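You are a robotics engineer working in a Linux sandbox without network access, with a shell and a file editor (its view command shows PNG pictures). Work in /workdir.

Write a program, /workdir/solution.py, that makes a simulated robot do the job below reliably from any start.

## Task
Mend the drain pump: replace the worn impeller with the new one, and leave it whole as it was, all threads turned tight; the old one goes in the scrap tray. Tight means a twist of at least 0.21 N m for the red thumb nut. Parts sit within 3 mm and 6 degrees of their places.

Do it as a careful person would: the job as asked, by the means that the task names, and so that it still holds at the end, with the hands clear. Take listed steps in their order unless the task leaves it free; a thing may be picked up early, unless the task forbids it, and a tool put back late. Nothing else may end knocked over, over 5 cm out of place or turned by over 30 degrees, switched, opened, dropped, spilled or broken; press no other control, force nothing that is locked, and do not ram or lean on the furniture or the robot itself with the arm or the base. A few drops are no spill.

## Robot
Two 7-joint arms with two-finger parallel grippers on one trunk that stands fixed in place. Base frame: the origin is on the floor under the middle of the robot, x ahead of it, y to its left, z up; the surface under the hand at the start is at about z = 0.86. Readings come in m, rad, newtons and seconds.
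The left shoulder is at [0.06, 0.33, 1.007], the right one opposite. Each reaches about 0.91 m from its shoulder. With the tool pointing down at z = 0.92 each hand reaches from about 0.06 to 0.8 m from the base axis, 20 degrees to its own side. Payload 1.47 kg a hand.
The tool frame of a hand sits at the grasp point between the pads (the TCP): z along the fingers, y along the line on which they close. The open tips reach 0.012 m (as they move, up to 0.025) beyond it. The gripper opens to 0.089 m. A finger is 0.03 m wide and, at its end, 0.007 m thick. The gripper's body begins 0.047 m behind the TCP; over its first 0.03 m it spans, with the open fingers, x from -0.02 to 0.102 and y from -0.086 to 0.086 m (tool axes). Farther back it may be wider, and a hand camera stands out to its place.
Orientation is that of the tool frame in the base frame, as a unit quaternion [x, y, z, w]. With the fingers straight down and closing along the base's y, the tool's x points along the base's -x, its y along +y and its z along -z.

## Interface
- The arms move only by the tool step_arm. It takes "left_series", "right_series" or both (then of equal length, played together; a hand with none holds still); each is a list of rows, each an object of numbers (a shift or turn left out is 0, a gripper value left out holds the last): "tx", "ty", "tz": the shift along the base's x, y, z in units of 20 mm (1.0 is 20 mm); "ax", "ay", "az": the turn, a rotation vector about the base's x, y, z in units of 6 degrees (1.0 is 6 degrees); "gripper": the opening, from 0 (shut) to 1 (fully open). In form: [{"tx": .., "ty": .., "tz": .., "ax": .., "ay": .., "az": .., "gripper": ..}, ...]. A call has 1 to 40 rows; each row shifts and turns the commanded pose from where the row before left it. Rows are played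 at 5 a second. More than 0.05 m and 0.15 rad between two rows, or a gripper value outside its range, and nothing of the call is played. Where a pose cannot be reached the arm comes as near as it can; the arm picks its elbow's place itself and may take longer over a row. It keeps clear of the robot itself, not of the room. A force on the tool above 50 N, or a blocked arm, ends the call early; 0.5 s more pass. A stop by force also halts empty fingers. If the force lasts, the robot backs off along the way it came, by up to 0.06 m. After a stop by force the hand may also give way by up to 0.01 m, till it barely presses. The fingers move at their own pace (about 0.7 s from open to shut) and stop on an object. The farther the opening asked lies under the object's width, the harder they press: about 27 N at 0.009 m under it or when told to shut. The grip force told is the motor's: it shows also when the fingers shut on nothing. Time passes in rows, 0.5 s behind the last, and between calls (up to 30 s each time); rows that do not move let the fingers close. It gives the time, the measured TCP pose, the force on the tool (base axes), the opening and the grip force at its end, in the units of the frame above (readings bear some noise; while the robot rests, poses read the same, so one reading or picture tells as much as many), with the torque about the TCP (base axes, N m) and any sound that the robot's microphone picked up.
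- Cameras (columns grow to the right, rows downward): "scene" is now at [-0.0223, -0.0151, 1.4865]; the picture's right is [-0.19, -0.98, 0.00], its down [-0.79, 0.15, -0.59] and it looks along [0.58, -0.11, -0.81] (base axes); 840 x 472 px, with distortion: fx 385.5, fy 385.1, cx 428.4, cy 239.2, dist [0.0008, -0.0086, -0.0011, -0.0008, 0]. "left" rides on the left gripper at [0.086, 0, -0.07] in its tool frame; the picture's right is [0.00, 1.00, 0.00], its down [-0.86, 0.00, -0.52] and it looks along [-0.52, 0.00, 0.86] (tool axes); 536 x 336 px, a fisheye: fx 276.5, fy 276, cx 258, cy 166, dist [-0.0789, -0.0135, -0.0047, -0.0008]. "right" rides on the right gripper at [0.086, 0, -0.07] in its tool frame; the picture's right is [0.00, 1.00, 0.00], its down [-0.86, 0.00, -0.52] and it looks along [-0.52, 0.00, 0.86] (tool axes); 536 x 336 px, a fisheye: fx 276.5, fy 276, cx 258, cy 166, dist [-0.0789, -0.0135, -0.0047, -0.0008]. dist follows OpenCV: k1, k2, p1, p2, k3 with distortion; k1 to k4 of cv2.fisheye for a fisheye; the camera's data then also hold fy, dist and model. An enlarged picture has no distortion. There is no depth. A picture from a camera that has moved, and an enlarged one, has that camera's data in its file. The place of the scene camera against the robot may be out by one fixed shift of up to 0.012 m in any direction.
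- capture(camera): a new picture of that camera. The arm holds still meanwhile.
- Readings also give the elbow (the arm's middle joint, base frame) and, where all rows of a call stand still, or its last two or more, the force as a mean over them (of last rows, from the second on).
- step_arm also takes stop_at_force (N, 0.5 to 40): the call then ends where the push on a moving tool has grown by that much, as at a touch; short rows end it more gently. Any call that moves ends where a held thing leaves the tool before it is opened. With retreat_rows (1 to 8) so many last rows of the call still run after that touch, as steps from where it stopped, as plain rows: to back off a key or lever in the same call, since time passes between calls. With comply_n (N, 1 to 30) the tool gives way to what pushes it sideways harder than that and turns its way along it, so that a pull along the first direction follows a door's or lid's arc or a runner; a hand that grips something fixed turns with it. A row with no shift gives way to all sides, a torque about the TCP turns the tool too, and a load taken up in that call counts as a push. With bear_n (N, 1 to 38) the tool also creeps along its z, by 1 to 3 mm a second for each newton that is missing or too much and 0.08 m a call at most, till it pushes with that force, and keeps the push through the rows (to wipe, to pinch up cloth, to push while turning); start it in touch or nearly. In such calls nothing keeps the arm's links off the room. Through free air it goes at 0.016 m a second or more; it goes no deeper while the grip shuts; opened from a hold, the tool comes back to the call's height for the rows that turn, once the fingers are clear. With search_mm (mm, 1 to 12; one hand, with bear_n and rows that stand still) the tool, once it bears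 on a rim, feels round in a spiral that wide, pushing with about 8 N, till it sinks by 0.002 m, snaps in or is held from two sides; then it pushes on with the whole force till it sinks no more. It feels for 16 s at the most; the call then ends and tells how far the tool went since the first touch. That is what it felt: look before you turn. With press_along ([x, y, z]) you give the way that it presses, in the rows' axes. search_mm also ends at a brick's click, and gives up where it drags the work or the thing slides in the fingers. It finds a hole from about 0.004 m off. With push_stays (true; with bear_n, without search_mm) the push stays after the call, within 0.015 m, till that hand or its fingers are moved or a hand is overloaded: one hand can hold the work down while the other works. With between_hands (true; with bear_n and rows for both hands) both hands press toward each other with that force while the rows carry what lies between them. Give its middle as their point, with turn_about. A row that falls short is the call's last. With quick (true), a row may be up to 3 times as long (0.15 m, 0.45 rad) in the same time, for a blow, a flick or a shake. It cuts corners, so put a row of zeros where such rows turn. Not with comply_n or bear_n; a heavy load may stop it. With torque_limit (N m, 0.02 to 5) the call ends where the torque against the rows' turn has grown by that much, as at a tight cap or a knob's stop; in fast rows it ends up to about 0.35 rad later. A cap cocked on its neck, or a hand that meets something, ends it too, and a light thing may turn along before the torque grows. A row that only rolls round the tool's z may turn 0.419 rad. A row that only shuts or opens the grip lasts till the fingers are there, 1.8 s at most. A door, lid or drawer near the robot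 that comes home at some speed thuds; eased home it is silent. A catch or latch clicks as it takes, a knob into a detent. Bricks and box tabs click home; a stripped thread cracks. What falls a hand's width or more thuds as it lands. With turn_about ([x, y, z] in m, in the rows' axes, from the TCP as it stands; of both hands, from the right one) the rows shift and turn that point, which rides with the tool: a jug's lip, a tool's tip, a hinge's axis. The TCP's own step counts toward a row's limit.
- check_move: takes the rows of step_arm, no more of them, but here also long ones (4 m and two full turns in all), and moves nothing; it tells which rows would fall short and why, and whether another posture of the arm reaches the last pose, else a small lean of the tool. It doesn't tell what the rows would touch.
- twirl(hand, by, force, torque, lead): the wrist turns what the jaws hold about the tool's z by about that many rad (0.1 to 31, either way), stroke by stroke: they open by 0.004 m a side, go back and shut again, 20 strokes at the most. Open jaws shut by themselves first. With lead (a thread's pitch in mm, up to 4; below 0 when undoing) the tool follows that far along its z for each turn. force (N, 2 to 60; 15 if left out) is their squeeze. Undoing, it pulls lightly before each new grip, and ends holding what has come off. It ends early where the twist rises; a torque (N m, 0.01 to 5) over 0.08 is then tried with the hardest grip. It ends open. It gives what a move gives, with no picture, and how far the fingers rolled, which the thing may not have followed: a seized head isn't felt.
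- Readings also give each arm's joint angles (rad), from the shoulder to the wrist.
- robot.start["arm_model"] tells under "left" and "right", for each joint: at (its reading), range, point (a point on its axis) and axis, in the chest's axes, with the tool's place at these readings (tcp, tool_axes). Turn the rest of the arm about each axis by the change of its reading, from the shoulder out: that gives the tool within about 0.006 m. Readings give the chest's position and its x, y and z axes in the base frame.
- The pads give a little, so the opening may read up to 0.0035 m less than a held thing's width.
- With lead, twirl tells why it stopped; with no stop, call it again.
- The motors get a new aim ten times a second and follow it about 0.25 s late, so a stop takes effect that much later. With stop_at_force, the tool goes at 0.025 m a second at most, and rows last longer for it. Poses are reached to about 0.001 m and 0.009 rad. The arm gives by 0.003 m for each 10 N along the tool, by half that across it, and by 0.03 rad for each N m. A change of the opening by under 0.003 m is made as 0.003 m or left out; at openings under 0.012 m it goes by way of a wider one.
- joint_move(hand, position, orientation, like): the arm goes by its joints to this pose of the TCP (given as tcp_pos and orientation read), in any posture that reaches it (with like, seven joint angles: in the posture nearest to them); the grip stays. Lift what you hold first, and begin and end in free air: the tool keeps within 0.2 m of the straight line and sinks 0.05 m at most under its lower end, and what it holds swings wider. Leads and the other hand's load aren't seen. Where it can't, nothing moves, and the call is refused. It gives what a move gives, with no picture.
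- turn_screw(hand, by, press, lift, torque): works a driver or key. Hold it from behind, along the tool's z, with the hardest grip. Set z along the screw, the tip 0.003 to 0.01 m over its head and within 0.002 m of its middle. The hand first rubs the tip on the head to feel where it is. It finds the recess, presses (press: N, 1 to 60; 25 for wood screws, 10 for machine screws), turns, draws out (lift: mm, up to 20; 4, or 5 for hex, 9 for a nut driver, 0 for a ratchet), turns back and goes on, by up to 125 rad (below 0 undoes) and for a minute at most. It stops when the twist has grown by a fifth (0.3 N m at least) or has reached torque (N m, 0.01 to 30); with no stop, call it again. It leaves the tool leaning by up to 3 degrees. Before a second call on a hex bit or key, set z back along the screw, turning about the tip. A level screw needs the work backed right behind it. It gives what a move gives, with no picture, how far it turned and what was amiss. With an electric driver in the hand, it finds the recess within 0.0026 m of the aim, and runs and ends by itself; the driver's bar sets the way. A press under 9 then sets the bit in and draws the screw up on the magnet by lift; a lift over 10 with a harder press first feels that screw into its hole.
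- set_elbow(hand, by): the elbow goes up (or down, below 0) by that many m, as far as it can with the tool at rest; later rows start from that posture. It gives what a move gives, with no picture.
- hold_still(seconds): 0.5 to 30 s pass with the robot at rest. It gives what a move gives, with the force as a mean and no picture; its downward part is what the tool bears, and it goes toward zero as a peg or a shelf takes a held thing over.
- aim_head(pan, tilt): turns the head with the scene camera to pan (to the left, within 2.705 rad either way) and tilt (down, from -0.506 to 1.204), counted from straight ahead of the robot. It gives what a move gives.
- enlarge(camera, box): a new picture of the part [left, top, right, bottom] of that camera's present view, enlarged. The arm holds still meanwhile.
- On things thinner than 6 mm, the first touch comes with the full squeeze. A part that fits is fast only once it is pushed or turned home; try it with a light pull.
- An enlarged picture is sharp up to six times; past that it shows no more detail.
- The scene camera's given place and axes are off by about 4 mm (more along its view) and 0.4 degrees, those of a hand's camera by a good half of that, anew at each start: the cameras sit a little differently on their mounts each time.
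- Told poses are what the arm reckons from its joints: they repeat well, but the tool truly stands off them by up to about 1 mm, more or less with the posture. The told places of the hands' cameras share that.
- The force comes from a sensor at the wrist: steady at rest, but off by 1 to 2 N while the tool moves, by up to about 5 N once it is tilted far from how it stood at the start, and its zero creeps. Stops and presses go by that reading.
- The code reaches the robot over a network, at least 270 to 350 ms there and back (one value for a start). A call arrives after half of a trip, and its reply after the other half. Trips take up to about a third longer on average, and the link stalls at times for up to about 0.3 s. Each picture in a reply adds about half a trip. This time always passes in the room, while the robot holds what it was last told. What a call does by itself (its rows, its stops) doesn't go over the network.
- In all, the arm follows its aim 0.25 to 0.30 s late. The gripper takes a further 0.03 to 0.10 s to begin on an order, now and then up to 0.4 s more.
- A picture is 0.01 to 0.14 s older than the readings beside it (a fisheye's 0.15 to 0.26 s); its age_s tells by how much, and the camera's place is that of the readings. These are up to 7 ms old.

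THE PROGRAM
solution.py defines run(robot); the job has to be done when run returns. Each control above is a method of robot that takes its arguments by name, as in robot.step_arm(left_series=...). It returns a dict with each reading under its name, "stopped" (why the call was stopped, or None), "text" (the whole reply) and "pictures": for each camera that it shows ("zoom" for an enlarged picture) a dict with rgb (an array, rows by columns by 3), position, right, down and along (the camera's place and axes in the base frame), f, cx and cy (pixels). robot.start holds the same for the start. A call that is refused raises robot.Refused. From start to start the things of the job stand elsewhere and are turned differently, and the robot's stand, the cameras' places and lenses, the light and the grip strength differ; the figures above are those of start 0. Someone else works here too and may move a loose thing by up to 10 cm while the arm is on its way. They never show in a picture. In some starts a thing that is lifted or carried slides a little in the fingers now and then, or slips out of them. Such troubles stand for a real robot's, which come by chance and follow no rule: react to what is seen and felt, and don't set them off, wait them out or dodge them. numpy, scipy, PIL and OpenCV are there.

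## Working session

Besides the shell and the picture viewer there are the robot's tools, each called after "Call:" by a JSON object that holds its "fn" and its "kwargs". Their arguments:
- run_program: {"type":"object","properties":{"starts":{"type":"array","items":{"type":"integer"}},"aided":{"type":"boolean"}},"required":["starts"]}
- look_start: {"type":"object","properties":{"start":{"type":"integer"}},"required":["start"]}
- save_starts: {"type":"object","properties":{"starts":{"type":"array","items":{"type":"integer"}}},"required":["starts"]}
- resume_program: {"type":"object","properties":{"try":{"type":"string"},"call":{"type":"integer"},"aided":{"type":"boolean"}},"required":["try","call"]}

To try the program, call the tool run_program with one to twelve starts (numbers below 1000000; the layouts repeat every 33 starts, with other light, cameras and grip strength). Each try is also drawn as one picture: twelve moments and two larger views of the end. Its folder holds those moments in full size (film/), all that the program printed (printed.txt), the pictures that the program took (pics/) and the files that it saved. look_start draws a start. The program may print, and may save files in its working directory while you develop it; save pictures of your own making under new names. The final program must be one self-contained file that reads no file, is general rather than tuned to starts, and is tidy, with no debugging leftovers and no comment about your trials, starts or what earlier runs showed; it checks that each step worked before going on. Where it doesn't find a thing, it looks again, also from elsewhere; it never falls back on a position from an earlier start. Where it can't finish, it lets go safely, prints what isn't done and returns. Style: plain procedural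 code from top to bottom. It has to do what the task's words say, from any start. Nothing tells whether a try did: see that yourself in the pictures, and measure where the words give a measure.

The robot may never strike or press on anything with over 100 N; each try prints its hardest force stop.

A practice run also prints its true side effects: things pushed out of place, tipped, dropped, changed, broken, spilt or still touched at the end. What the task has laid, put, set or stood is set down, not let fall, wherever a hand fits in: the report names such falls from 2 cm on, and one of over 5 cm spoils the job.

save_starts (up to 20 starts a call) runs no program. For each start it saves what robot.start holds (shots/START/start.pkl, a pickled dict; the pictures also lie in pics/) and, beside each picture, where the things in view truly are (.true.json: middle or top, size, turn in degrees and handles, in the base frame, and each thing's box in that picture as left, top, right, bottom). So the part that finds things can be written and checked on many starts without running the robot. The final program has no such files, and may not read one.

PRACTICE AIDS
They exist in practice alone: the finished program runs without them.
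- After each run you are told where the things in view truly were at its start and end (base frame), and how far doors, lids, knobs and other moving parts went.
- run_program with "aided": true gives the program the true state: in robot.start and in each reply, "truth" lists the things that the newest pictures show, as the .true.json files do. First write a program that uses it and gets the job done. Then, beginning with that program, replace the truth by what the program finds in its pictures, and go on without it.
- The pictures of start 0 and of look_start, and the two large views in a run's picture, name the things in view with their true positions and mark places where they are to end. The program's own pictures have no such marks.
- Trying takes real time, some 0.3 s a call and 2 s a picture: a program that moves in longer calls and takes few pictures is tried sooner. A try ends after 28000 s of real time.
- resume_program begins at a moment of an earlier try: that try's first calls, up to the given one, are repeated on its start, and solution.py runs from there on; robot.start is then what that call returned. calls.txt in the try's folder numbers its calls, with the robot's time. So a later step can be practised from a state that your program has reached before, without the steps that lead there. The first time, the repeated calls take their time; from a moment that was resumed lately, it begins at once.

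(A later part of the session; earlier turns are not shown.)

```bash
cd /workdir && cat dev/p3_fit.py dev/p4_search.py
```

```text
# ---------------------------------------------------------------- fitting shapes to pictures

def hidden(points, eye, shape, pose):
    """Which points the solid prisms of a shape hide from the eye."""
    inverse = np.linalg.inv(pose)
    start = apply(inverse, points)
    ray = apply(inverse, eye) - start
    result = np.zeros(len(start), bool)
    for p in shape:
        if not p['solid']:
            continue
        side = np.roll(p['outline'], -1, 0) - p['outline']
        normals = np.stack([side[:, 1], -side[:, 0]], 1) / np.linalg.norm(side, axis=1)[:, None]
        limits = np.append((normals * p['outline']).sum(1), [p['top'], -p['low']]) - 1.5e-4
        normals = np.vstack([np.pad(normals, ((0, 0), (0, 1))), [[0, 0, 1], [0, 0, -1]]])
        rate = ray @ normals.T
        reach = (limits - start @ normals.T) / np.where(abs(rate) < 1e-9, 1e-9, rate)
        enter = np.where(rate < -1e-9, reach, 0).max(1)
        leave = np.where(rate > -1e-9, reach, 1).min(1)
        result |= enter < leave
    return result


def visible_edges(view, shape, pose, clip=True):
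    """Points on the edges that a view shows, and the edges' directions, in the shape's frame."""
    eye = view['pose'][:3, 3]
    local_eye = apply(np.linalg.inv(pose), eye)
    points, directions = [], []
    for p in shape:
        along = np.roll(p['outline'], -1, 0) - np.roll(p['outline'], 1, 0)
        along = np.pad(along / np.linalg.norm(along, axis=1)[:, None], ((0, 0), (0, 1)))
        sight = local_eye[:2] - p['outline']
        facing = (along[:, 1] * sight[:, 0] - along[:, 0] * sight[:, 1]) / (local_eye[2] - p['low'])
        for kind, z, shown in (('near', p['top'], facing > 0), ('far', p['top'], facing <= 0), ('foot', p['low'], facing > 0)):
            if kind in p['edges']:
                points.append(np.pad(p['outline'][shown], ((0, 0), (0, 1)), constant_values=z))
                directions.append(along[shown])
        if 'sides' in p['edges']:
            middle = p['outline'].mean(0)
            radius = np.linalg.norm(p['outline'][0] - middle)
            offset = local_eye[:2] - middle
            distance = np.linalg.norm(offset)
            if distance > radius + 0.15 * (local_eye[2] - p['top']):
                heights = np.arange(p['top'] - 0.001, p['low'] + 0.001, -0.002)
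                for sign in (1, -1):
                    corner = middle + radius * heading(math.atan2(offset[1], offset[0]) + sign * math.acos(radius / distance))
                    points.append(np.array([[*corner, z] for z in heights]))
                    directions.append(np.tile([0, 0, 1.0], (len(heights), 1)))
    points, directions = np.concatenate(points), np.concatenate(directions)
    placed = apply(pose, points)
    seen = in_picture(view, project(view, placed)) | (not clip)
    for blocker, place in [(shape, pose)] + view['blockers']:
        seen &= ~hidden(placed, eye, blocker, place)
    return points[seen], directions[seen]


def find_edges(view, shape, pose, width):
    """For each visible edge point, the picture's edge that lies within a width (m) across it."""
    points, directions = visible_edges(view, shape, pose)
    if len(points) < 8:
        return None
    placed = apply(pose, points)
    pixels = project(view, placed)
    along = project(view, apply(pose, points + 1e-4 * directions)) - pixels
    along /= np.linalg.norm(along, axis=1)[:, None] + 1e-12
    across = along[:, ::-1] * [1, -1]
    scale = view['f'] / np.linalg.norm(placed - view['pose'][:3, 3], axis=1).mean()
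    reach = max(2.0, width * scale)
    steps = np.arange(-math.ceil(reach + 1), math.ceil(reach + 1) + 0.1, 0.5)
    line = pixels[:, None] + steps[:, None] * across[:, None]
    profile = sum(sample(view['soft'], line + k * along[:, None]) for k in (-2, -1, 0, 1, 2)) / 5
    strength = np.linalg.norm(profile[:, 2:] - profile[:, :-2], axis=2)
    left, middle, right = strength[:, :-2], strength[:, 1:-1], strength[:, 2:]
    steps = steps[2:-2]
    merit = np.where((middle >= left) & (middle > right), np.sqrt(middle), 0) * np.exp(-(steps / reach) ** 2)
    best = (np.arange(len(points)), merit.argmax(1))
    bend = np.maximum(2 * middle[best] - left[best] - right[best], 1e-6)
    shift = steps[best[1]] + np.clip(0.25 * (right[best] - left[best]) / bend, -0.5, 0.5)
    weight = np.clip((merit[best] > 0) * middle[best] / 0.3 - 0.25, 0, 1)
    return dict(view=view, points=points, across=across, found=pixels + shift[:, None] * across,
                weight=weight, scale=scale)


def misfit(edges, pose, view=None):
    """How far, in mm, the shape's edges lie from those found."""
    pixels = project(view or edges['view'], apply(pose, edges['points']))
    return ((pixels - edges['found']) * edges['across']).sum(1) / edges['scale'] * 1000


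def soften(errors, tolerance):
    """Errors rescaled so that large ones count for little."""
    return np.sign(errors) * tolerance * np.sqrt(np.log1p((errors / tolerance) ** 2))


def moved(pose, change):
    return pose @ frame(change[:3], change[3:6])


def fit_pose(views, shape, pose, about, spread, widths=(0.002, 0.001, 0.0006, 0.0006)):
    """The pose near the given one that puts the shape on the pictures' edges, and the share of them that fits.

    spread tells how far the pose may be off along and round the axes of the frame about.
    """
    spread = np.array(spread, float)
    rest = np.linalg.inv(about) @ pose
    change = np.zeros(6)
    for width in widths:
        found = [find_edges(view, shape, moved(about, change) @ rest, width) for view in views]
        found = [edges for edges in found if edges]
        if not found:
            return pose, 0.0
        weight = np.concatenate([edges['weight'] for edges in found])
        gain = weight * math.sqrt(40 * len(found) / len(weight)) / 0.2

        def misses(c):
            return np.concatenate([misfit(edges, moved(about, c) @ rest) for edges in found])

        change = least_squares(lambda c: np.append(gain * soften(misses(c), width * 300), c / spread),
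                               change, x_scale=np.minimum(spread, 0.01), max_nfev=12).x
    close = abs(misses(change)) < max(0.45, 900 / found[0]['scale'])
    return moved(about, change) @ rest, float((close & (weight > 0.2)).sum() / max(len(close), 40 * len(views)))


def best_of(fits):
    return max(fits, key=lambda fit: fit[1], default=(np.eye(4), 0.0))


def fit_mount(views, shape, pose):
    """How a hand camera truly sits on its mount, and the thing's pose, from views of it from several sides."""
    spread = np.array([0.004] * 3 + [0.006] * 3 + [0.02, 0.02, 0.0005, 0.005, 0.005, 0.1])
    change = np.zeros(12)
    for width in (0.006, 0.004, 0.002, 0.001, 0.001, 0.0006, 0.0006):
        for view in views:
            view['pose'] = moved(view['told'], change[:6])
        found = [find_edges(view, shape, moved(pose, change[6:]), width) for view in views]
        found = [edges for edges in found if edges]

        def misses(c):
            return np.concatenate([misfit(e, moved(pose, c[6:]), dict(e['view'], pose=moved(e['view']['told'], c[:6])))
                                   for e in found])

        weight = np.concatenate([e['weight'] for e in found])
        change = least_squares(lambda c: np.append(2 * weight * soften(misses(c), width * 300), c / spread),
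                               change, x_scale=0.003, max_nfev=15).x
    return change[:6], moved(pose, change[6:]), float(((abs(misses(change)) < 0.45) & (weight > 0.2)).mean())


# ---------------------------------------------------------------- searching pictures

def colour_mask(view, colour):
    red, green, blue = np.moveaxis(np.log(cv2.blur(view['rgb'], (3, 3)).astype(np.float32) + 6), 2, 0)
    warm, ruddy, yellow = red - blue, red - green, green - blue
    masks = dict(red=(ruddy > 0.5) & (warm > 0.55) & (yellow < 0.45),
                 yellow=(yellow - ruddy > 0.4) & (ruddy < 0.4),
                 blue=warm < -0.45,
                 tan=(warm > 0.3) & (ruddy > 0.05) & (yellow > 0.12),
                 grey=(abs(warm) < 0.38) & (abs(ruddy) < 0.22))
    return masks[colour].astype(np.float32)


def edge_field(view, blur):
    """At each pixel the direction of the edges nearby, as a vector at twice their normal's angle."""
    gx = cv2.Sobel(view['soft'], cv2.CV_32F, 1, 0) / 8
    gy = cv2.Sobel(view['soft'], cv2.CV_32F, 0, 1) / 8
    xx, yy, xy = (gx * gx).sum(2), (gy * gy).sum(2), (gx * gy).sum(2)
    field = np.stack([xx - yy, 2 * xy], -1) / (xx + yy + 0.05)[..., None]
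    return cv2.GaussianBlur(field, (0, 0), blur)


def likely_poses(view, part, poses, shifts, step):
    """Of some poses, each shifted in many ways, the few where colour and edges best suit a part."""
    mask = colour_mask(view, part['colour'])
    field = edge_field(view, max(0.8, 0.5 * step * view['f'] / np.linalg.norm(poses[0][:3, 3] - view['pose'][:3, 3])))
    scored = []
    for pose in poses if len(shifts) else []:
        pixels = project(view, shifts[:, None] + apply(pose, np.array(part['probes']) / 1000))
        tried = shifts[(sample(mask, pixels) * in_picture(view, pixels)).mean(1) > 0.55]
        if not len(tried):
            continue
        points, directions = visible_edges(dict(view, blockers=[]), part['shape'], frame(np.median(tried, 0)) @ pose, False)
        keep = np.linspace(0, len(points) - 1, min(len(points), 160)).astype(int)
        pixels = project(view, tried[:, None] + apply(pose, points[keep]))
        ahead = project(view, tried[:, None] + apply(pose, points[keep] + 1e-3 * directions[keep]))
        dx, dy = np.moveaxis(ahead - pixels, 2, 0)
        values = sample(field, pixels)
        match = (values[..., 0] * (dy * dy - dx * dx) - values[..., 1] * 2 * dx * dy) / (dx * dx + dy * dy + 1e-9)
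        scores = (match * in_picture(view, pixels)).mean(1)
        scored += [(scores[k], frame(tried[k]) @ pose) for k in np.argsort(-scores)[:30]]
    chosen = []
    for _, pose in sorted(scored, key=lambda entry: -entry[0]):
        if len(chosen) < 3 and all(np.linalg.norm(pose[:3, 3] - other[:3, 3]) > 2.5 * step for other in chosen):
            chosen.append(pose)
    return chosen


def shifts_round(xy, radius, step, taken):
    """Shifts from a place to those round it that are near a hand's reach and not taken by other parts."""
    offsets = np.arange(-radius, radius + step / 2, step)
    shifts = np.stack(np.meshgrid(offsets, offsets, [0.0]), -1).reshape(-1, 3)
    places = xy + shifts[:, :2]
    free = np.max([spare_reach(hand, places, TRAVEL) for hand in SHOULDER], 0) > -0.06
    for place in taken:
        free &= np.linalg.norm(places - place, axis=1) > 0.015
    return shifts[free]


def search(view, part, guess, radius, swing, step, sag, taken=()):
    """The pose of an upright part within a radius and a swing in yaw of a guess, and the share that fits.

    sag tells how far its height may be off, and taken where other parts stand.
    """
    swing = min(swing, part['period'] / 2)
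    turns = np.linspace(-swing, swing, 2 * math.ceil(swing * part['radius'] / step / 1.5) + 1)
    poses = [turned_to(guess, yaw_of(guess) + turn) for turn in turns]
    spread = [0.01, 0.01, sag, 0.002, 0.002, 0.1 if part['period'] else 1e-5]
    widths = (1.5 * step, step, max(0.001, step / 2), 0.0006)
    return best_of(fit_pose([view], part['shape'], pose, pose @ frame([0, 0, 0.7 * part['height']]), spread, widths)
                   for pose in likely_poses(view, part, poses, shifts_round(guess[:2, 3], radius, step, taken), step))


def search_aslant(views, part, guesses, radius, taken):
    """The pose of a part that may lean, within a radius of some upright guesses, and the share that fits all views."""
    middle = frame([0, 0, part['height'] / 2])
    leans = [np.zeros(3)] + [np.append(lean * heading(k * math.pi / 3 + 2.5 * lean), 0) for lean in (0.2, 0.4) for k in range(6)]
    poses = [guess @ middle @ frame([0, 0, 0], lean) @ np.linalg.inv(middle) for guess in guesses for lean in leans]
    shifts = shifts_round(guesses[0][:2, 3], radius, 0.003, taken)
    spread = [0.01, 0.01, 0.01, 0.15, 0.15, 0.15 if part['period'] else 1e-5]
    fits = []
    for view in views:
        for pose in likely_poses(view, part, poses, shifts, 0.003):
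            pose = fit_pose([view], part['shape'], pose, pose @ middle, spread, (0.004, 0.002))[0]
            fits.append(fit_pose(views, part['shape'], pose, pose @ middle, spread, (0.006, 0.004, 0.002, 0.001, 0.0006)))
    return best_of(fits)


def right_way_round(view, part, pose):
    """Of a pose and its half turn, the one at which the part's one-sided mark has its colour."""
    if 'mark' not in part:
        return pose
    colour, points = part['mark']
    mask = colour_mask(view, colour)

    def evidence(trial):
        placed = apply(trial, np.array(points) / 1000)
        pixels = project(view, placed)
        seen = in_picture(view, pixels)
        for blocker, place in [(part['shape'], trial)] + view['blockers']:
            seen &= ~hidden(placed, view['pose'][:3, 3], blocker, place)
        return (seen * (2 * sample(mask, pixels) - 1)).sum()

    return max(pose, pose @ upright([0, 0], 0, math.pi), key=evidence)


def wood_colour(view, points):
    """Which points on the worktop show the colour of its wood, and how bright they are."""
    pixels = project(view, points)
    red, green, blue = np.moveaxis(np.log(sample(cv2.blur(view['rgb'], (2, 2)), pixels).astype(np.float32) + 6), -1, 0)
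    warm, hue = red - blue, red - green - 0.36 * (red - blue)
    seen = in_picture(view, pixels)
    likely = seen & (warm > 0.25) & (abs(hue) < 0.12) & (green > 3.8)
    if not likely.any():
        return likely, green
    typical = np.median(warm[likely])
    return seen & (warm > typical - 0.3) & (warm < typical + 0.5) & (abs(hue - np.median(hue[likely])) < 0.1), green
```

```bash
cd /workdir && cat dev/p5_motion.py dev/p6_space.py
```

```text
# ---------------------------------------------------------------- moving the arms

def tool_pose(job, hand):
    now = job['now']
    return frame(now[hand + '_tcp_pos'], Rotation.from_quat(now[hand + '_orientation']).as_rotvec())


def force(job, hand):
    return np.array(job['now'][hand + '_contact_force'], float)


def gap(job, hand):
    return job['now'][hand + '_finger_gap']


def pointing_down(xy, z, yaw):
    """The tool with its fingers straight down and its camera on the side that yaw names."""
    return upright(xy, z, yaw) @ np.diag([1.0, -1, -1, 1])


def lifted(pose, height):
    return frame([0, 0, height]) @ pose


def over(pose, z, yaw=None, back=0.0):
    """The tool pointing down over a pose, at its yaw or another, drawn back from the camera's side."""
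    yaw = yaw_of(pose) if yaw is None else yaw
    return pointing_down(pose[:2, 3] - back * heading(yaw), z, yaw)


def bearing(hand, xy):
    return math.atan2(xy[1] - SHOULDER[hand][1], xy[0] - SHOULDER[hand][0])


def twist(hand, pose):
    """How far the wrist is rolled from its middle at this pose of the tool."""
    return wrap(yaw_of(pose) - bearing(hand, pose[:2, 3]))


def spare_reach(hand, xy, z):
    """How far within its reach the tool is when it points down there; xy may be an array of places."""
    out = np.linalg.norm(np.asarray(xy) - SHOULDER[hand][:2], axis=-1)
    return np.minimum(0.628 - np.hypot(out - 0.076, z + 0.247 - SHOULDER[hand][2]), out - 0.2)


def reaches(hand, xy, z):
    return spare_reach(hand, xy, z) > 0


def row(shift=(0, 0, 0), turn=(0, 0, 0)):
    values = np.append(np.array(shift) / 0.02, np.degrees(turn) / 6)
    return dict(zip(('tx', 'ty', 'tz', 'ax', 'ay', 'az'), map(float, values)))


def rows_between(hand, start, end, stride):
    """Rows from one pose to another that turn the wrist the way round it can go."""
    spin = twist(hand, end) - twist(hand, start) + bearing(hand, end[:2, 3]) - bearing(hand, start[:2, 3])
    lean = Rotation.from_matrix(end[:3, :3] @ (upright([0, 0], 0, spin) @ start)[:3, :3].T).as_rotvec()
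    shift = end[:3, 3] - start[:3, 3]
    count = max(1, math.ceil(np.linalg.norm(shift) / stride), math.ceil((abs(spin) + np.linalg.norm(lean)) / 0.145))
    turns = [Rotation.from_rotvec(lean * k / count) * Rotation.from_rotvec([0, 0, spin * k / count])
             for k in range(count + 1)]
    return [row(shift / count, (after * before.inv()).as_rotvec()) for before, after in zip(turns, turns[1:])]


def play(job, hand, rows, **options):
    """Plays rows and keeps track of the commanded pose. Returns why they were stopped, if they were."""
    for first in range(0, len(rows), 40):
        job['now'] = job['robot'].step_arm(**{hand + '_series': rows[first:first + 40]}, **options)
        if job['now']['stopped']:
            break
    aim = job['aim'][hand].copy()
    for r in rows:
        aim[:3, :3] = Rotation.from_rotvec(np.radians([6 * r['ax'], 6 * r['ay'], 6 * r['az']])).as_matrix() @ aim[:3, :3]
        aim[:3, 3] += [0.02 * r['tx'], 0.02 * r['ty'], 0.02 * r['tz']]
    gave_way = job['now']['stopped'] or set(options) & {'bear_n', 'comply_n', 'torque_limit'}
    job['aim'][hand] = tool_pose(job, hand) if gave_way else aim
    trace(job, hand, len(rows), options)  #D
    return job['now']['stopped']


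def fingers_to(opening):
    return dict(row(), gripper=opening / 0.089)


def allow_for_sag(job, hand):
    """Draws the commanded pose, as it is noted, toward the measured one: the next move makes up for the rest."""
    aim, now = job['aim'][hand], tool_pose(job, hand)
    miss = np.linalg.inv(aim) @ now
    job['aim'][hand] = aim @ frame(0.6 * miss[:3, 3], 0.5 * Rotation.from_matrix(miss[:3, :3]).as_rotvec())


def move(job, hand, *poses, stride=0.04, opening=None, **options):
    rows = []
    for start, end in zip((job['aim'][hand],) + poses, poses):
        rows += rows_between(hand, start, end, stride)
    if opening is not None:
        rows[0]['gripper'] = opening / 0.089
    stopped = play(job, hand, rows, **options)
    allow_for_sag(job, hand)
    return stopped


def held_at(job):
    return tool_pose(job, job['held']['hand']) @ job['held']['grip']


def check_hold(job):
    if job['held'] and not holds(job, job['held']['hand'], job['held']['name']):
        name, at = job['held']['name'], held_at(job)
        job['held'] = None
        job['at'][name] = upright(at[:2, 3], TABLE, yaw_of(at))
        job['fitted'].pop(name, None)
        job['lost'].add(name)
        raise RuntimeError(f'the {name} slipped out of the fingers')


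def holds(job, hand, name):
    return abs(gap(job, hand) - PARTS[name]['width'] + 0.0005) < 0.004


def go(job, hand, *poses, **options):
    """A move through free air that has to arrive."""
    for _ in range(3):
        stopped = move(job, hand, *poses, **options)
        check_hold(job)
        miss = np.linalg.norm(tool_pose(job, hand)[:3, 3] - poses[-1][:3, 3])
        if stopped or not 0.003 < miss < 0.02:
            break
        poses = poses[-1:]
    if miss > 0.005:
        job['aim'][hand] = tool_pose(job, hand)
        raise RuntimeError(f'the {hand} hand did not get where it should')


def travel(job, hand, pose, **options):
    """Up to a safe height, across, and down to a pose."""
    aim = job['aim'][hand]
    way = [pose]
    if np.linalg.norm(aim[:2, 3] - pose[:2, 3]) > 0.02 or abs(wrap(yaw_of(aim) - yaw_of(pose))) > 0.2:
        height = carry_height(job['held']['name']) if job['held'] else TRAVEL
        way = [lifted(p, height - p[2, 3]) for p in (aim, pose) if p[2, 3] < height - 0.002] + way
    go(job, hand, *way, stride=0.03 if job['held'] else 0.04, **options)


def settle(job, hand, pose, tolerance=0.0006):
    """Trims the command till the tool is measured at the pose, unless it bears on something."""
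    for _ in range(4):
        miss = (pose - tool_pose(job, hand))[:3, 3]
        if max(np.linalg.norm(miss[:2]), abs(miss[2]) / 2) < tolerance or np.linalg.norm(force(job, hand)) > 7:
            return
        move(job, hand, pose)


def stand_aside(job, hand):
    """Takes an empty hand up and out of the way, along the worktop's front."""
    if job['working'] == hand:
        aim = job['aim'][hand]
        aim = lifted(aim, max(0, TRAVEL - aim[2, 3]))
        go(job, hand, aim, doorway(hand, aim[:2, 3]))
        job['working'] = None
    go(job, hand, pointing_down(ASIDE[hand], HIGH + 0.05, bearing(hand, ASIDE[hand])))


def doorway(hand, xy):
    """Where a hand passes between its place aside and its work at xy, clear of all that stands tall."""
    place = [0.27, np.clip(xy[1], SHOULDER[hand][1] - 0.43, SHOULDER[hand][1] + 0.43)]
    return pointing_down(place, HIGH, bearing(hand, place))


def use(job, hand, xy):
    """Makes this hand the one over the worktop, near xy."""
    if job['working'] != hand:
        if job['working']:
            stand_aside(job, job['working'])
        go(job, hand, doorway(hand, xy))
        job['working'] = hand


# ---------------------------------------------------------------- room on the worktop

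def map_worktop(job, view):
    """From a scene picture: each cell's distance from all that is not bare worktop, from clutter and from tall things."""
    wood, brightness = wood_colour(view, GRID)
    wood &= brightness > ndimage.median_filter(brightness, 11) - 0.3
    pump = job['at']['pump'][:2, 3]
    shares = wood[:, abs(GRID[0, :, 1] - pump[1] - 0.1) < 0.4].mean(1)
    job['front'] = GRID[(shares < 0.08) & (GRID[:, 0, 0] < pump[0]), 0, 0].max(initial=GRID[0, 0, 0])
    wood &= GRID[..., 0] > job['front']
    if not wood.any():
        raise RuntimeError('the worktop is not to be seen')
    labels = ndimage.label(wood)[0]
    wood = labels == np.bincount(labels[wood]).argmax()
    labels = ndimage.label(~wood, np.ones((3, 3)))[0]
    wood |= np.bincount(labels.ravel())[labels] < 3
    on_top = GRID[..., 0] > job['front'] + 0.028
    known = hidden(GRID.reshape(-1, 3), view['pose'][:3, 3], pump_part(job)['shape'], job['at']['pump'])
    known = ndimage.binary_dilation(known.reshape(wood.shape), iterations=4)
    job['behind the pump'] = known & on_top
    for name in loose_things(job):
        known |= cells_within(job['at'][name][:2, 3], 0.08)
    clutter = ~wood & on_top & ~known
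    job['bare'] = distances_from(~(wood & on_top))
    job['clutter'] = distances_from(clutter)
    job['tall'] = distances_from(ndimage.binary_opening(clutter, np.ones((9, 9))))


def cells_within(xy, radius):
    return np.linalg.norm(GRID[..., :2] - xy, axis=2) < radius


def distances_from(cells):
    return ndimage.distance_transform_edt(~cells) * CELL if cells.any() else np.ones(cells.shape)


def on_map(chart, xy):
    cells = np.round((np.asarray(xy) - GRID[0, 0, :2]) / CELL).astype(int)
    cells = np.clip(cells, 0, np.array(chart.shape) - 1)
    return chart[cells[..., 0], cells[..., 1]]


def loose_things(job):
    """The known things that lie about: not the pump, nor what is in it, in a hand or lost."""
    held = job['held']['name'] if job['held'] else None
    return [name for name in job['at'] if name not in ('pump', held, *job['fitted'], *job['lost'])]


def obstacles(job):
    """The known things as upright cylinders: middle, radius and top."""
    pump = job['at']['pump']
    discs = [(pump[:2, 3], 0.062, TABLE + 0.154), (pump[:2, 3], 0.013, TABLE + 0.154)]
    for side in (-1, 1):
        discs.append((apply(pump, [side * STUD, 0, 0])[:2], 0.004, TABLE + 0.148))
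        discs += [(apply(pump, [side * 0.055, y, 0])[:2], 0.035, TABLE + 0.006) for y in (-0.03, 0.03)]
    for name in loose_things(job):
        discs.append((job['at'][name][:2, 3], PARTS[name]['radius'], job['at'][name][2, 3] + PARTS[name]['height']))
    return discs


def clearance(job, xy, z, yaws, opening):
    """For each place and yaw, how far the gripper keeps from things, other than those that it stands right over."""
    half = opening / 2
    x, y, height = np.array([(x, side * y, z + height) for side in (-1, 1) for x, y, height in (
        (-0.016, half + 0.01, -0.025), (0.016, half + 0.01, -0.025), (0, half + 0.01, -0.025),
        (-0.016, half + 0.036, 0.012), (0.016, half + 0.036, 0.012), (0, half + 0.036, 0.012),
        (-0.035, 0.065, 0.045), (0.035, 0.065, 0.045), (-0.04, 0.02, 0.045),
        (0.06, 0.025, 0.045), (0.08, 0.025, 0.045), (0.104, 0.022, 0.045))]).T
    cos, sin = np.cos(yaws)[:, None], np.sin(yaws)[:, None]
    xy = np.asarray(xy)[..., None, None, :]
    points = xy + np.stack([cos * x - sin * y, sin * x + cos * y], -1)
    room = np.where(height < TALL, on_map(job['tall'], points) - 0.01, 1.0)
    room = np.where(height < TABLE + 0.055, np.minimum(room, on_map(job['clutter'], points) + 0.004), room)
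    for middle, radius, top in obstacles(job):
        apart = np.maximum(np.linalg.norm(points - middle, axis=-1) - radius, 2 * (height - top))
        room = np.where(np.linalg.norm(xy - middle, axis=-1) > radius, np.minimum(room, apart), room)
    return room.min(-1)


def arm_room(job, hand, xy, z):
    """For each place, how far the wrist and the forearm, which rises toward the shoulder, keep from tall things."""
    back = SHOULDER[hand][:2] - xy
    back /= np.linalg.norm(back, axis=-1, keepdims=True)
    room = np.ones(np.shape(xy)[:-1])
    for distance in np.arange(0, 0.3, 0.03):
        if z + 0.19 + 0.3 * max(0, distance - 0.09) < TALL:
            room = np.minimum(room, on_map(job['tall'], xy + distance * back) - 0.06 - 0.1 * distance)
    return room


def choose_yaw(job, hand, xy, z, opening, prefer, period=0.0):
    """The hand's yaw with room for the gripper that is nearest the one preferred, in steps of a period."""
    yaws = prefer + np.arange(-math.pi, math.pi - 1e-6, period or math.pi / 18)
    yaws = yaws[abs(wrap(yaws - bearing(hand, xy))) < 2.2]
    room = clearance(job, xy, z, yaws, opening)
    if room.max() < 0:
        raise RuntimeError('there is no room for the gripper')
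    return yaws[(np.minimum(room, 0.018) - 0.002 * abs(yaws - prefer)).argmax()]


def free_arc(job, name):
    """The widest range of yaws through which the right hand can roll at a nut."""
    seat = seat_of(job, name)[:3, 3]
    yaws = bearing('right', seat) + np.linspace(-2.3, 2.3, 47)
    room = clearance(job, seat[:2], seat[2] + PARTS[name]['hold'], yaws, PARTS[name]['opening'])
    labels = ndimage.label(room > min(0.012, np.median(room) - 1e-4))[0]
    arc = yaws[labels == np.bincount(labels[labels > 0]).argmax()]
    if len(arc) < 6 or np.median(room) < -0.005:
        raise RuntimeError('there is no room to turn the nut')
    return arc[0], arc[-1]


def carry_height(name):
    """The TCP's height at which a part in the hand clears the studs."""
    return max(TRAVEL, TABLE + 0.17 + PARTS[name]['hold'])


def footprint(name):
    """The radius of bare worktop that a part and the fingers round it need."""
    return min(max(PARTS[name]['radius'], 0.028), 0.05)


def hand_for(job, name):
    return 'right' if reaches('right', job['at'][name][:2, 3], TRAVEL + 0.01) else 'left'


def room_for(job, name, places):
    """At each place, how much room a part and the gripper would have. Impellers are laid down for the other hand."""
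    part = PARTS[name]
    room = np.minimum(on_map(job['bare'], places) - footprint(name), on_map(job['tall'], places) - part['radius'] - 0.005)
    for middle, radius, top in obstacles(job):
        own = max(footprint(name), part['radius'] * (top > TABLE + 0.013))
        room = np.minimum(room, np.linalg.norm(places - middle, axis=1) - radius - own)
    for hand in SHOULDER if 'impeller' in name else ['right']:
        yaws = bearing(hand, job['at']['pump'][:2, 3]) + np.linspace(-1.6, 1.6, 9)
        room = np.minimum(room, clearance(job, places, TABLE + part['hold'], yaws, part['opening']).max(1) + 0.004)
        room = np.minimum(room, spare_reach(hand, places, carry_height(name) + 0.005))
        room = np.minimum(room, arm_room(job, hand, places, TABLE + part['hold']))
    for share in (0.25, 0.5, 0.75):
        on_the_way = places + share * (job['at']['pump'][:2, 3] - places)
        room = np.minimum(room, on_map(job['tall'], on_the_way) - max(part['radius'], 0.04))
    return room


def choose_spot(job, name):
    """A bare place for a part near the pump that leaves places for the parts still to come out."""
    later = []
    if 'worn impeller' in job['fitted']:
        later = [other for other in NUTS + ('cover', 'strainer') if other in job['fitted']]
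        later += ['worn impeller'] * ('left' in (hand_for(job, 'tray'), hand_for(job, 'new impeller')))
    places = GRID[::2, ::2, :2].reshape(-1, 2)
    places = places[(on_map(job['bare'], places) > 0.025) & (np.linalg.norm(places - job['at']['pump'][:2, 3], axis=1) < 0.36)]
    cost = np.linalg.norm(places - job['at']['pump'][:2, 3], axis=1) + 2 * np.maximum(0, job['front'] + 0.1 - places[:, 0])
    rooms = {other: room_for(job, other, places) for other in [name] + later}
    chance = np.random.default_rng(0)
    for names in (sorted(rooms, key=lambda other: -PARTS[other]['radius']), [name]):
        for margin in (0.021, 0.017, 0.013, 0.009, 0.006, 0.003):
            for trial in range(100):
                spots = {}
                for part in names:
                    free = rooms[part] > margin
                    for other, spot in spots.items():
                        first, second = sorted((part, other), key=list(rooms).index)
                        apart = PARTS[first]['radius'] + max(PARTS[second]['radius'], 0.028)
                        free &= np.linalg.norm(places - spot, axis=1) > apart + margin
                    if not free.any():
                        break
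                    spots[part] = places[free][(cost + places @ chance.normal(0, trial / 20, 2))[free].argmin()]
                else:
                    log('spots', margin, trial, {n: np.round(p, 3).tolist() for n, p in spots.items()})  #D
                    job['plan'] = spots  #D
                    return spots[name]
    raise RuntimeError(f'there is no free place for the {name}')
```

```bash
cd /workdir && cat dev/p7_look.py dev/debug.py dev/build.py dev/sm.py dev/rec.py
```

```text
# ---------------------------------------------------------------- looking

def seat_of(job, name, height=0.0):
    return job['at']['pump'] @ frame(np.add(PARTS[name]['seat'], [0, 0, height]))


def pump_part(job, without=None):
    """How the pump looks with the parts that are now in it."""
    fitted = {name: height for name, height in job['fitted'].items() if name != without}
    shape = list(MOTOR)
    for name, height in fitted.items():
        x, _, z = PARTS[name]['seat']
        if 'cover' not in job['fitted'] or name == 'cover' or name in NUTS:
            shape += raised(IMPELLER if 'impeller' in name else PARTS[name]['shape'], z + height, x)
    part = dict(PARTS['pump'], shape=shape)
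    if all(name in fitted for name in NUTS):
        part.update(colour='red', probes=ring(8, 142, -1000 * STUD) + ring(8, 142, 1000 * STUD))
    return part


def part_of(job, name):
    return pump_part(job) if name == 'pump' else PARTS[name]


def hand_view(job, hand, point=None, size=None):
    """A picture from a hand's camera: enlarged round a point, or else whole."""
    robot, camera = job['robot'], job['camera'][hand]
    if point is None:
        view = make_view(robot.capture(camera=hand)['pictures'][hand])
    else:
        lens = dict(camera['lens'], pose=tool_pose(job, hand) @ camera['mount'])
        middle = project(lens, point)
        half = min(167, lens['f'] * size / 2 / np.linalg.norm(point - lens['pose'][:3, 3]))
        left, top = np.clip(middle - half, 0, np.array(lens['rgb'].shape[1::-1]) - 2 * half)
        corners = [int(left), int(top), int(left + 2 * half), int(top + 2 * half)]
        view = make_view(robot.enlarge(camera=hand, box=corners)['pictures']['zoom'])
    view['tool'] = view['told'] @ np.linalg.inv(camera['mount'])
    view['pose'] = moved(view['told'], camera['error'])
    view['blockers'] = [(fingers(gap(job, hand)), view['tool'])]
    if job['held']:
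        view['blockers'].append((PARTS[job['held']['name']]['shape'], view['tool'] @ job['held']['grip']))
    return view


def scene_view(job):
    view = make_view(job['robot'].capture(camera='scene')['pictures']['scene'])
    view['pose'] = frame(job['scene shift']) @ view['told']
    return view


def support(view, name, pose):
    """The height that a part stands at: on the worktop, or on the floor of the dish or the tray."""
    around = apply(pose, np.array(ring(1000 * PARTS[name]['radius'] + 7, 0)) / 1000)
    pixels = project(view, around)
    coloured = sample(colour_mask(view, 'red') + colour_mask(view, 'blue'), pixels).mean() > 0.45
    return TABLE + 0.004 * (coloured and name not in ('pump', 'tray'))


def other_parts(job, name):
    """Where the parts stand that might be taken for this one."""
    places = [job['at'][other] for other in loose_things(job) if other not in (name, 'tray') and name != 'tray']
    places += [seat_of(job, other) for other in NUTS if name in NUTS and other in job['fitted']]
    return [place[:2, 3] for place in places]


def glance(job, hand, name, radius=0.025):
    """Looks from where the hand is for a thing near its known place, and notes its pose if it is there."""
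    part, guess = part_of(job, name), job['at'][name]
    middle = [0, 0, 0.7 * part['height']]
    view = hand_view(job, hand, apply(guess, middle), 2 * part['radius'] + 1.5 * radius + 0.01)
    swing = 0.15 if name in ('pump', 'cover') else math.pi
    sag = 0.001 if job['camera'][hand]['error'].any() else 0.004
    pose, share = search(view, part, guess, radius, swing, 0.0015 if radius < 0.03 else 0.002, sag, other_parts(job, name))
    if share > 0.4 and abs(support(view, name, pose) - guess[2, 3]) > 0.003:
        guess = upright(pose[:2, 3], support(view, name, pose), yaw_of(pose))
        pose, share = search(view, part, guess, 0.006, swing, 0.0015, sag)
    record(job, 'glance', name, view, part['shape'], pose, share)  #D
    if share < GOOD_FIT:
        return False
    job['at'][name] = frame((apply(pose, middle) - apply(guess, middle)) * [1, 1, 0]) @ turned_to(guess, yaw_of(pose))
    job['view'] = view
    return True


def scan(job, view, name, middle, radius, step):
    """Searches a wide picture for a thing, and notes its pose if it is there."""
    part, guess = part_of(job, name), job['at'].get(name, upright(middle, TABLE + 0.004 * ('impeller' in name))).copy()
    guess[:2, 3] = middle
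    pose, share = search(view, part, guess, radius, math.pi, step, 0.002, other_parts(job, name))
    record(job, 'scan', name, view, part['shape'], pose, share)  #D
    if share < GOOD_FIT:
        return False
    pose = right_way_round(view, part, pose)
    guess[:3, 3] = *pose[:2, 3], guess[2, 3] if name == 'pump' else support(view, name, pose)
    job['at'][name] = turned_to(guess, yaw_of(pose))
    return True


def viewpoint_near(job, hand, xy, turn, back, z):
    """A pose for looking at a place that is in reach and clear of tall things, if there is one."""
    home = bearing(hand, xy)
    places = xy - back * heading(home + turn) - np.arange(0, 0.3, 0.02)[:, None] * heading(home)
    places = places[reaches(hand, places, z) & (on_map(job['tall'], places) > 0.06)]
    return pointing_down(places[0], z, home + turn) if len(places) else None


def hunt(job, hand, name):
    """Finds a thing that is not where it was: from several sides with the hand's camera, then with the head's."""
    middle = job['at'][name][:2, 3]
    use(job, hand, middle)
    for turn, back in ((0, 0.03), (2.0, 0.03), (-2.0, 0.03), (1.0, -0.08), (-1.0, -0.08)):
        pose = viewpoint_near(job, hand, middle, turn, back, TRAVEL + 0.05)
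        if pose is not None:
            travel(job, hand, pose)
            if scan(job, hand_view(job, hand, np.append(middle, TABLE + 0.02), 0.45), name, middle, 0.2, 0.003):
                return
    if not job['held']:
        stand_aside(job, hand)
        if scan(job, scene_view(job), name, (0.5, 0), 0.45, 0.004):
            return
    raise RuntimeError(f'the {name} is not to be found')


def find_fallen(job, hand, name, middle, radius, heights):
    """Looks from three sides for a part that may lie aslant, and notes its pose if it is there."""
    part, views = PARTS[name], []
    use(job, hand, middle)
    for turn in (-1.4, 0, 1.4):
        pose = viewpoint_near(job, hand, middle, turn, 0.02, TRAVEL + 0.015)
        if pose is not None:
            travel(job, hand, pose, opening=0.07)
            views.append(hand_view(job, hand, np.append(middle, np.mean(heights) + part['height'] / 2), 2 * (radius + part['radius'])))
            views[-1]['blockers'].append((pump_part(job)['shape'], job['at']['pump']))
    if 'impeller' in name:
        part = dict(part, shape=IMPELLER, period=0)
    turns = np.linspace(-0.3, 0.3, 7) if part['period'] else [0]
    guesses = [upright(middle, z, yaw_of(job['at'][name]) + turn) for z in heights for turn in turns]
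    pose, share = search_aslant(views, part, guesses, radius, other_parts(job, name))
    for view in views: record(job, 'fallen', name, view, part['shape'], pose, share)  #D
    if share > GOOD_FIT:
        job['at'][name] = pose
    return share > GOOD_FIT


def survey(job):
    """Finds the pump, the tray and the new impeller with the head's camera, and maps the worktop."""
    wanted = ['pump', 'tray', 'new impeller']
    for pan, tilt in (job['head'], (0, 0.85), (-0.35, 0.85), (0.35, 0.85)):
        job['robot'].aim_head(pan=pan, tilt=tilt)
        view = scene_view(job)
        wanted = [name for name in wanted if not scan(job, view, name, (0.5, 0), 0.42, 0.004)]
        if not wanted:
            map_worktop(job, view)
            return view
    raise RuntimeError('not found: ' + ', '.join(wanted))


def calibrate(job):
    """Measures how the right hand's camera sits, from views of the whole pump."""
    hand = 'right'
    for _ in range(3):
        use(job, hand, job['at']['pump'][:2, 3])
        views = []
        for turn, back in ((0, 0.03), (-1.9, 0.0), (-0.9, 0.04), (0.9, 0.0), (1.9, 0.03)):
            middle = job['at']['pump'][:2, 3]
            yaw = bearing(hand, middle) + turn
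            travel(job, hand, pointing_down(middle - back * heading(yaw), TRAVEL, yaw), opening=0.06)
            if turn:
                views.append(hand_view(job, hand, apply(job['at']['pump'], [0, 0, 0.11]), 0.17))
            elif glance(job, hand, 'pump', 0.04):
                views.append(job['view'])
            else:
                hunt(job, hand, 'pump')
                break
        else:
            error, pose, share = fit_mount(views, pump_part(job)['shape'], job['at']['pump'])
            log('mount', np.round(error * 1000, 2), np.round(pose[:3, 3], 4), np.round(pose[:2, 2], 4), share)  #D
            for view in views: record(job, 'mount', 'pump', view, pump_part(job)['shape'], pose, share)  #D
            if share > 0.65:
                job['camera'][hand]['error'], job['at']['pump'] = error, pose
                return
    raise RuntimeError('the pump could not be measured')


def find(job, hand, name, viewpoint, opening=None):
    """Takes the hand to the pose that viewpoint gives for a thing, and finds the thing's exact pose from there."""
    for _ in range(4):
        before = job['at'][name]
        use(job, hand, before[:2, 3])
        pose = viewpoint()
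        if not reaches(hand, pose[:2, 3], pose[2, 3] - 0.015):
            raise RuntimeError(f'the {name} is out of reach')
        travel(job, hand, pose, opening=opening)
        if not glance(job, hand, name):
            hunt(job, hand, name)
        elif np.linalg.norm(job['at'][name][:2, 3] - before[:2, 3]) < 0.02:
            return
    raise RuntimeError(f'the {name} is not where it seems to be')


def inspect(job, name):
    """Looks at a part in the pump, from other sides if need be. Returns its height over its seat, if it is seen."""
    part = PARTS[name]
    for turn in (0, -1.0, 1.0):
        find(job, 'right', 'pump', lambda: over(seat_of(job, name), TRAVEL - 0.015, yaw_of(job['at']['pump']) + part['side'] + turn, 0.01),
             part['opening'])
        view = dict(job['view'], blockers=job['view']['blockers'] + [(pump_part(job, name)['shape'], job['at']['pump'])])
        shape = IMPELLER if 'impeller' in name else part['shape']
        poses = [seat_of(job, name, height) for height in np.arange(0, part['entry'], 0.003)]
        pose, share = best_of(fit_pose([view], shape, p, p, [0.0003, 0.0003, 0.002, 0.005, 0.005, 0.005]) for p in poses)
        record(job, 'inspect', name, view, shape, pose, share)  #D
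        if share > 0.6:
            height = (np.linalg.inv(seat_of(job, name)) @ pose)[2, 3]
            log('height', name, round(height * 1000, 1))  #D
            if abs(height - job['fitted'][name]) > 0.0015:
                job['fitted'][name] = max(0.0, height)
            return height
    return None


def view_worktop(job, hand, cells):
    """Of some cells, those where the hand's camera shows wood, and those where it shows something unknown."""
    view = hand_view(job, hand)
    seen = in_picture(view, project(view, GRID[cells]))
    known = [(PARTS[name]['shape'], job['at'][name]) for name in loose_things(job)]
    for shape, pose in view['blockers'] + known + [(pump_part(job)['shape'], job['at']['pump'])]:
        seen &= ~hidden(GRID[cells], view['pose'][:3, 3], shape, pose)
    wood, covered = np.zeros((2,) + cells.shape, bool)
    wood[cells] = seen & wood_colour(view, GRID[cells])[0]
    covered[cells] = seen & ~wood[cells]
    return wood, covered


def look_behind_pump(job):
    """Adds to the map the bare worktop that the pump hides from the head."""
    middle = job['at']['pump'][:2, 3]
    travel(job, 'right', pointing_down(middle, TRAVEL + 0.03, 1.2))
    wood = view_worktop(job, 'right', cells_within(middle, 0.25))[0]
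    job['bare'] = distances_from((job['bare'] == 0) & ~(wood & job['behind the pump']))


def is_bare(job, hand, xy, radius):
    """Whether the hand's camera shows bare worktop round xy. What it shows instead goes on the map."""
    covered = view_worktop(job, hand, cells_within(xy, 0.13))[1]
    room = distances_from(ndimage.binary_opening(covered, np.ones((5, 5))))
    log('bare', round(float(on_map(room, xy)), 3), round(float(on_map(job['bare'], xy)), 3), radius)  #D
    if on_map(room, xy) > radius - 0.005:
        return True
    job['bare'] = np.minimum(job['bare'], room)
    return False


def measure_hold(job):
    """Measures how the held part sits in the fingers, in which it may have turned or slid."""
    held = job['held']
    part, hand = PARTS[held['name']], held['hand']
    view = hand_view(job, hand, apply(held_at(job), [0, 0, 0.5 * part['height']]), 2 * part['radius'] + 0.035)
    view['blockers'] = view['blockers'][:1]
    pads, before = view['tool'] @ frame([0, 0, 0.018]), view['tool'] @ held['grip']
    turned = [before @ upright([0, 0], 0, 0.075 * k) for k in (sorted(range(-7, 8), key=abs) if part['period'] else [0])]
    spin = 0.04 if part['period'] else 1e-5
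    firm, loose = [0.002, 0.002, 0.0005, 0.003, 0.003, spin], [0.003, 0.002, 0.003, 0.01, 0.1, spin]
    pose, share = best_of(fit_pose([view], part['shape'], frame(x * pads[:3, 0]) @ p, pads, firm, (0.003, 0.002, 0.001, 0.0006))
                          for p in turned for x in (0, -0.003, 0.003))
    record(job, 'hold', held['name'], view, part['shape'], pose, share)  #D
    fits = [fit_pose([view], part['shape'], pose, pads, loose)]
    if fits[0][1] < 0.75:
        poses = [pads @ frame([0, 0, 0], [0, pitch, 0]) @ np.linalg.inv(pads) @ p
                 for pitch in np.linspace(-0.45, 0.45, 19) for p in turned]
        shifts = np.array([[x, 0, z] for x in np.arange(-8, 9) for z in np.arange(-4, 14)]) / 1000 @ pads[:3, :3].T
        fits += [fit_pose([view], part['shape'], p, pads, loose) for p in likely_poses(view, part, poses, shifts, 0.0015)]
    slid, slid_share = best_of(fits)
    if slid_share > share + 0.04:
        pose, share = slid, slid_share
        record(job, 'slid', held['name'], view, part['shape'], slid, slid_share)  #D
    if share > 0.45:
        held['grip'] = np.linalg.inv(view['tool']) @ pose


import pickle, os, time, traceback, copy
DBG = dict(n=0, calls=0, truth=[], rec=[])
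def log(*a):
    with open('log.txt', 'a') as f: print(*a, file=f)
class Proxy:
    def __init__(s, r): s.r = r; s.Refused = r.Refused; s.start = r.start
    def __getattr__(s, k):
        def call(**kw):
            DBG['calls'] += 1
            out = getattr(s.r, k)(**kw)
            if out.get('pictures'): DBG['truth'] = out.get('truth', [])
            DBG['time'] = out.get('time', DBG.get('time'))
            return out
        return call
def debug_begin(robot):
    p = Proxy(robot); DBG['t0'] = time.time()
    if STATE:
        st = pickle.loads(STATE); job = st['job']; job['robot'] = p; DBG['from'] = st['step']; DBG['calls'] = st['calls']
        for c in job['camera'].values(): c['lens']['rgb'] = np.zeros((336, 536, 3), np.uint8)
        return p, job
    return p, None
def debug_step(job, number, title):
    if number < DBG.get('from', 0) or number > STOP_AFTER: return True
    log(f"===== step {number} {title} calls={DBG['calls']} t={DBG.get('time')} wall={time.time() - DBG['t0']:.0f}")
    j = {k: v for k, v in job.items() if k not in ('robot', 'view', 'survey')}
    j['now'] = {k: v for k, v in job['now'].items() if k not in ('pictures', 'truth', 'text', 'arm_model')}
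    j['camera'] = {h: dict(c, lens={k: v for k, v in c['lens'].items() if k not in ('rgb', 'soft')}) for h, c in job['camera'].items()}
    for k in ('bare', 'tall', 'clutter'):
        if k in j: j[k] = j[k].astype(np.float16)
    pickle.dump(dict(job=j, step=number, calls=DBG['calls']), open(f'state{number}.pkl', 'wb'))
def debug_trouble(job, title, trouble):
    DBG['troubles'] = DBG.get('troubles', 0) + 1
    log('!!!!! TROUBLE', title, trouble, [f'{f.name}:{f.lineno}' for f in traceback.extract_tb(trouble.__traceback__)][1:])
def debug_end(job):
    log(f"===== end calls={DBG['calls']} t={DBG.get('time')} wall={time.time() - DBG['t0']:.0f}")
def trace(job, hand, n, options):
    r = job['now']; T = tool_pose(job, hand)
    log(f"  [{DBG['calls']}] t={r['time']:.0f} {hand[0]} n={n} p={np.round(T[:3,3]*1000,1).tolist()} yaw={math.degrees(yaw_of(T)):.1f} e={np.round((T[:3,3]-job['aim'][hand][:3,3])*1000,1).tolist()} F={r[hand+'_contact_force']} T={r[hand+'_ft_torque']} g={r[hand+'_finger_gap']*1000:.1f} {options or ''} {(r['stopped'] or '')[:60]}")
TRUE = {'pump': 'drain pump motor', 'cover': 'pump cover', 'first nut': 'red thumb nut', 'second nut': 'red thumb nut', 'strainer': 'lint strainer', 'tray': 'scrap tray'}
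def record(job, tag, name, view, shape, pose, share):
    DBG['n'] += 1; txt = ''
    part = PARTS[name]
    c = apply(pose, [0, -0.0105 * (name == 'cover'), part['height'] / 2])
    ts = [t for t in DBG['truth'] if t['name'] == TRUE.get(name, name)]
    t = min(ts, key=lambda t: np.linalg.norm(t['centre'] - c), default=None)
    if t: txt = f"err={np.round((c - t['centre']) * 1000, 1).tolist()} dyaw={math.degrees(wrap(yaw_of(pose) - math.radians(t['yaw']), part['period'] or 6.283)):.1f} truetilt={t.get('tilt')}"
    log(f"  <{DBG['n']}> {tag} {name} share={share:.2f} at={np.round(pose[:3,3]*1000,1).tolist()} yaw={math.degrees(yaw_of(pose)):.1f} tilt={math.degrees(tilt_of(pose)):.1f} {txt}")
    v = {k: x for k, x in view.items() if k not in ('rgb', 'soft')}
    jpg = cv2.imencode('.jpg', view['rgb'][..., ::-1], [cv2.IMWRITE_JPEG_QUALITY, 97])[1]
    with open('rec.pkl', 'ab') as f:
        pickle.dump(dict(n=DBG['n'], tag=tag, name=name, view=v, jpg=jpg, shape=shape, pose=pose, share=share, truth=DBG['truth'], fitted=dict(job['fitted']), held=job['held']), f)
"""build.py [final] [stop=N] [state=path]"""
import sys, re, glob, pickle, zlib, base64
args = dict(a.split('=') if '=' in a else (a, 1) for a in sys.argv[1:])
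src = ''.join(open(f).read() for f in sorted(glob.glob('/workdir/dev/p[0-9]_*.py')))
lines = src.split('\n')
if 'final' in args:
    lines = [l.replace('#F ', '') for l in lines if not l.endswith('#D')]
    out = '\n'.join(lines)
else:
    out = '\n'.join(l for l in lines if not l.strip().startswith('#F ')) + open('/workdir/dev/debug.py').read()
    out += f"\nSTOP_AFTER = {args.get('stop', 99)}\nSTATE = None\n"
    if 'state' in args:
        raw = open(args['state'], 'rb').read()
        print('resume at call', pickle.loads(raw)['calls'])
        out += f"import zlib, base64\nSTATE = zlib.decompress(base64.b64decode({base64.b64encode(zlib.compress(raw))!r}))\n"
    if 'extra' in args:
        out += open(args['extra']).read()
open('/workdir/solution.py', 'w').write(out)
compile(out, 'solution.py', 'exec'); print(len(out.split('\n')), 'lines')
"""sm.py run-prefix : short summary of each try"""
import sys, glob, re
for d in sorted(glob.glob(f'/workdir/runs/{sys.argv[1]}*')):
    try: L = open(d + '/log.txt').read().split('\n')
    except FileNotFoundError: continue
    out = []; low = {}
    for l in L:
        if l.startswith('====='):
            m = re.search(r'step (\d+)', l); out.append(f"|{m.group(1) if m else 'end ' + l.split('t=')[1]}")
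        elif l.startswith('!!!!!'): out.append('\n   !' + l[14:].split(' [')[0] + ' @' + l.split(' [')[1].split(',')[-1].strip(" ']") + '\n')
        elif l.startswith('lowered'): out.append('L' + l.split()[-1])
        elif l.startswith('searched'): out.append('s' + l.split()[-1])
        elif l.startswith('DROP'): out.append(l)
        elif l.startswith('rubbed'): out.append('r' + l.split()[-1])
        elif l.startswith('height'):
            if abs(float(l.split()[-1])) > 1: out.append('h' + l.split()[-1])
        elif l.startswith('wring'):
            out.append('w' + l.split()[-1])
        elif l.startswith('spots'):
            if float(l.split()[1]) < .015: out.append('m' + l.split()[1])
        elif l.startswith('bare'):
            a = l.split()
            if float(a[1]) < float(a[3]): out.append('B' + a[1])
        elif '> slid' in l: out.append('SLID<' + re.search(r'<(\d+)>', l).group(1) + '>')
        elif 'share=' in l:
            s = float(re.search(r'share=([\d.]+)', l).group(1))
            if s < 0.62 or 'fallen' in l: out.append(f"{l.split()[1]}<{re.search(r'<([0-9]+)>', l).group(1)}>{s}")
    print(d.split('/')[-1], ' '.join(out))
from vt import *
import pickle
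def records(d):
    out=[]
    with open(f'/workdir/runs/{d}/rec.pkl','rb') as f:
        while True:
            try: r=pickle.load(f)
            except EOFError: break
            v=dict(r['view']); v['rgb']=cv2.imdecode(r['jpg'],1)[...,::-1].copy()
            v['soft']=cv2.GaussianBlur(np.sqrt(v['rgb'].astype(np.float32)+12),(0,0),.8); r['view']=v; r['run']=d; out.append(r)
    return out
if __name__=='__main__':
    # rec.py cols scale run:n,n,n ... (n with r = raw)
    ims=[]; k=float(sys.argv[2])
    for a in sys.argv[3:]:
        d,ns=a.split(':'); R={r['n']:r for r in records(d)}
        for n in ns.split(','):
            r=R[int(n.rstrip('r'))]
            if n.endswith('r'):
                im=cv2.resize(r['view']['rgb'][...,::-1],None,fx=k,fy=k,interpolation=cv2.INTER_CUBIC); N=int(536*k); c=np.zeros((N,N,3),np.uint8); c[:im.shape[0],:im.shape[1]]=im[:N,:N]; ims.append(c)
            else: ims.append(draw(r['view'],r['shape'],r['pose'],k,f"{d} {n} {r['tag']} {r['name']} {r['share']:.2f}"))
    mont(ims,int(sys.argv[1]))
```

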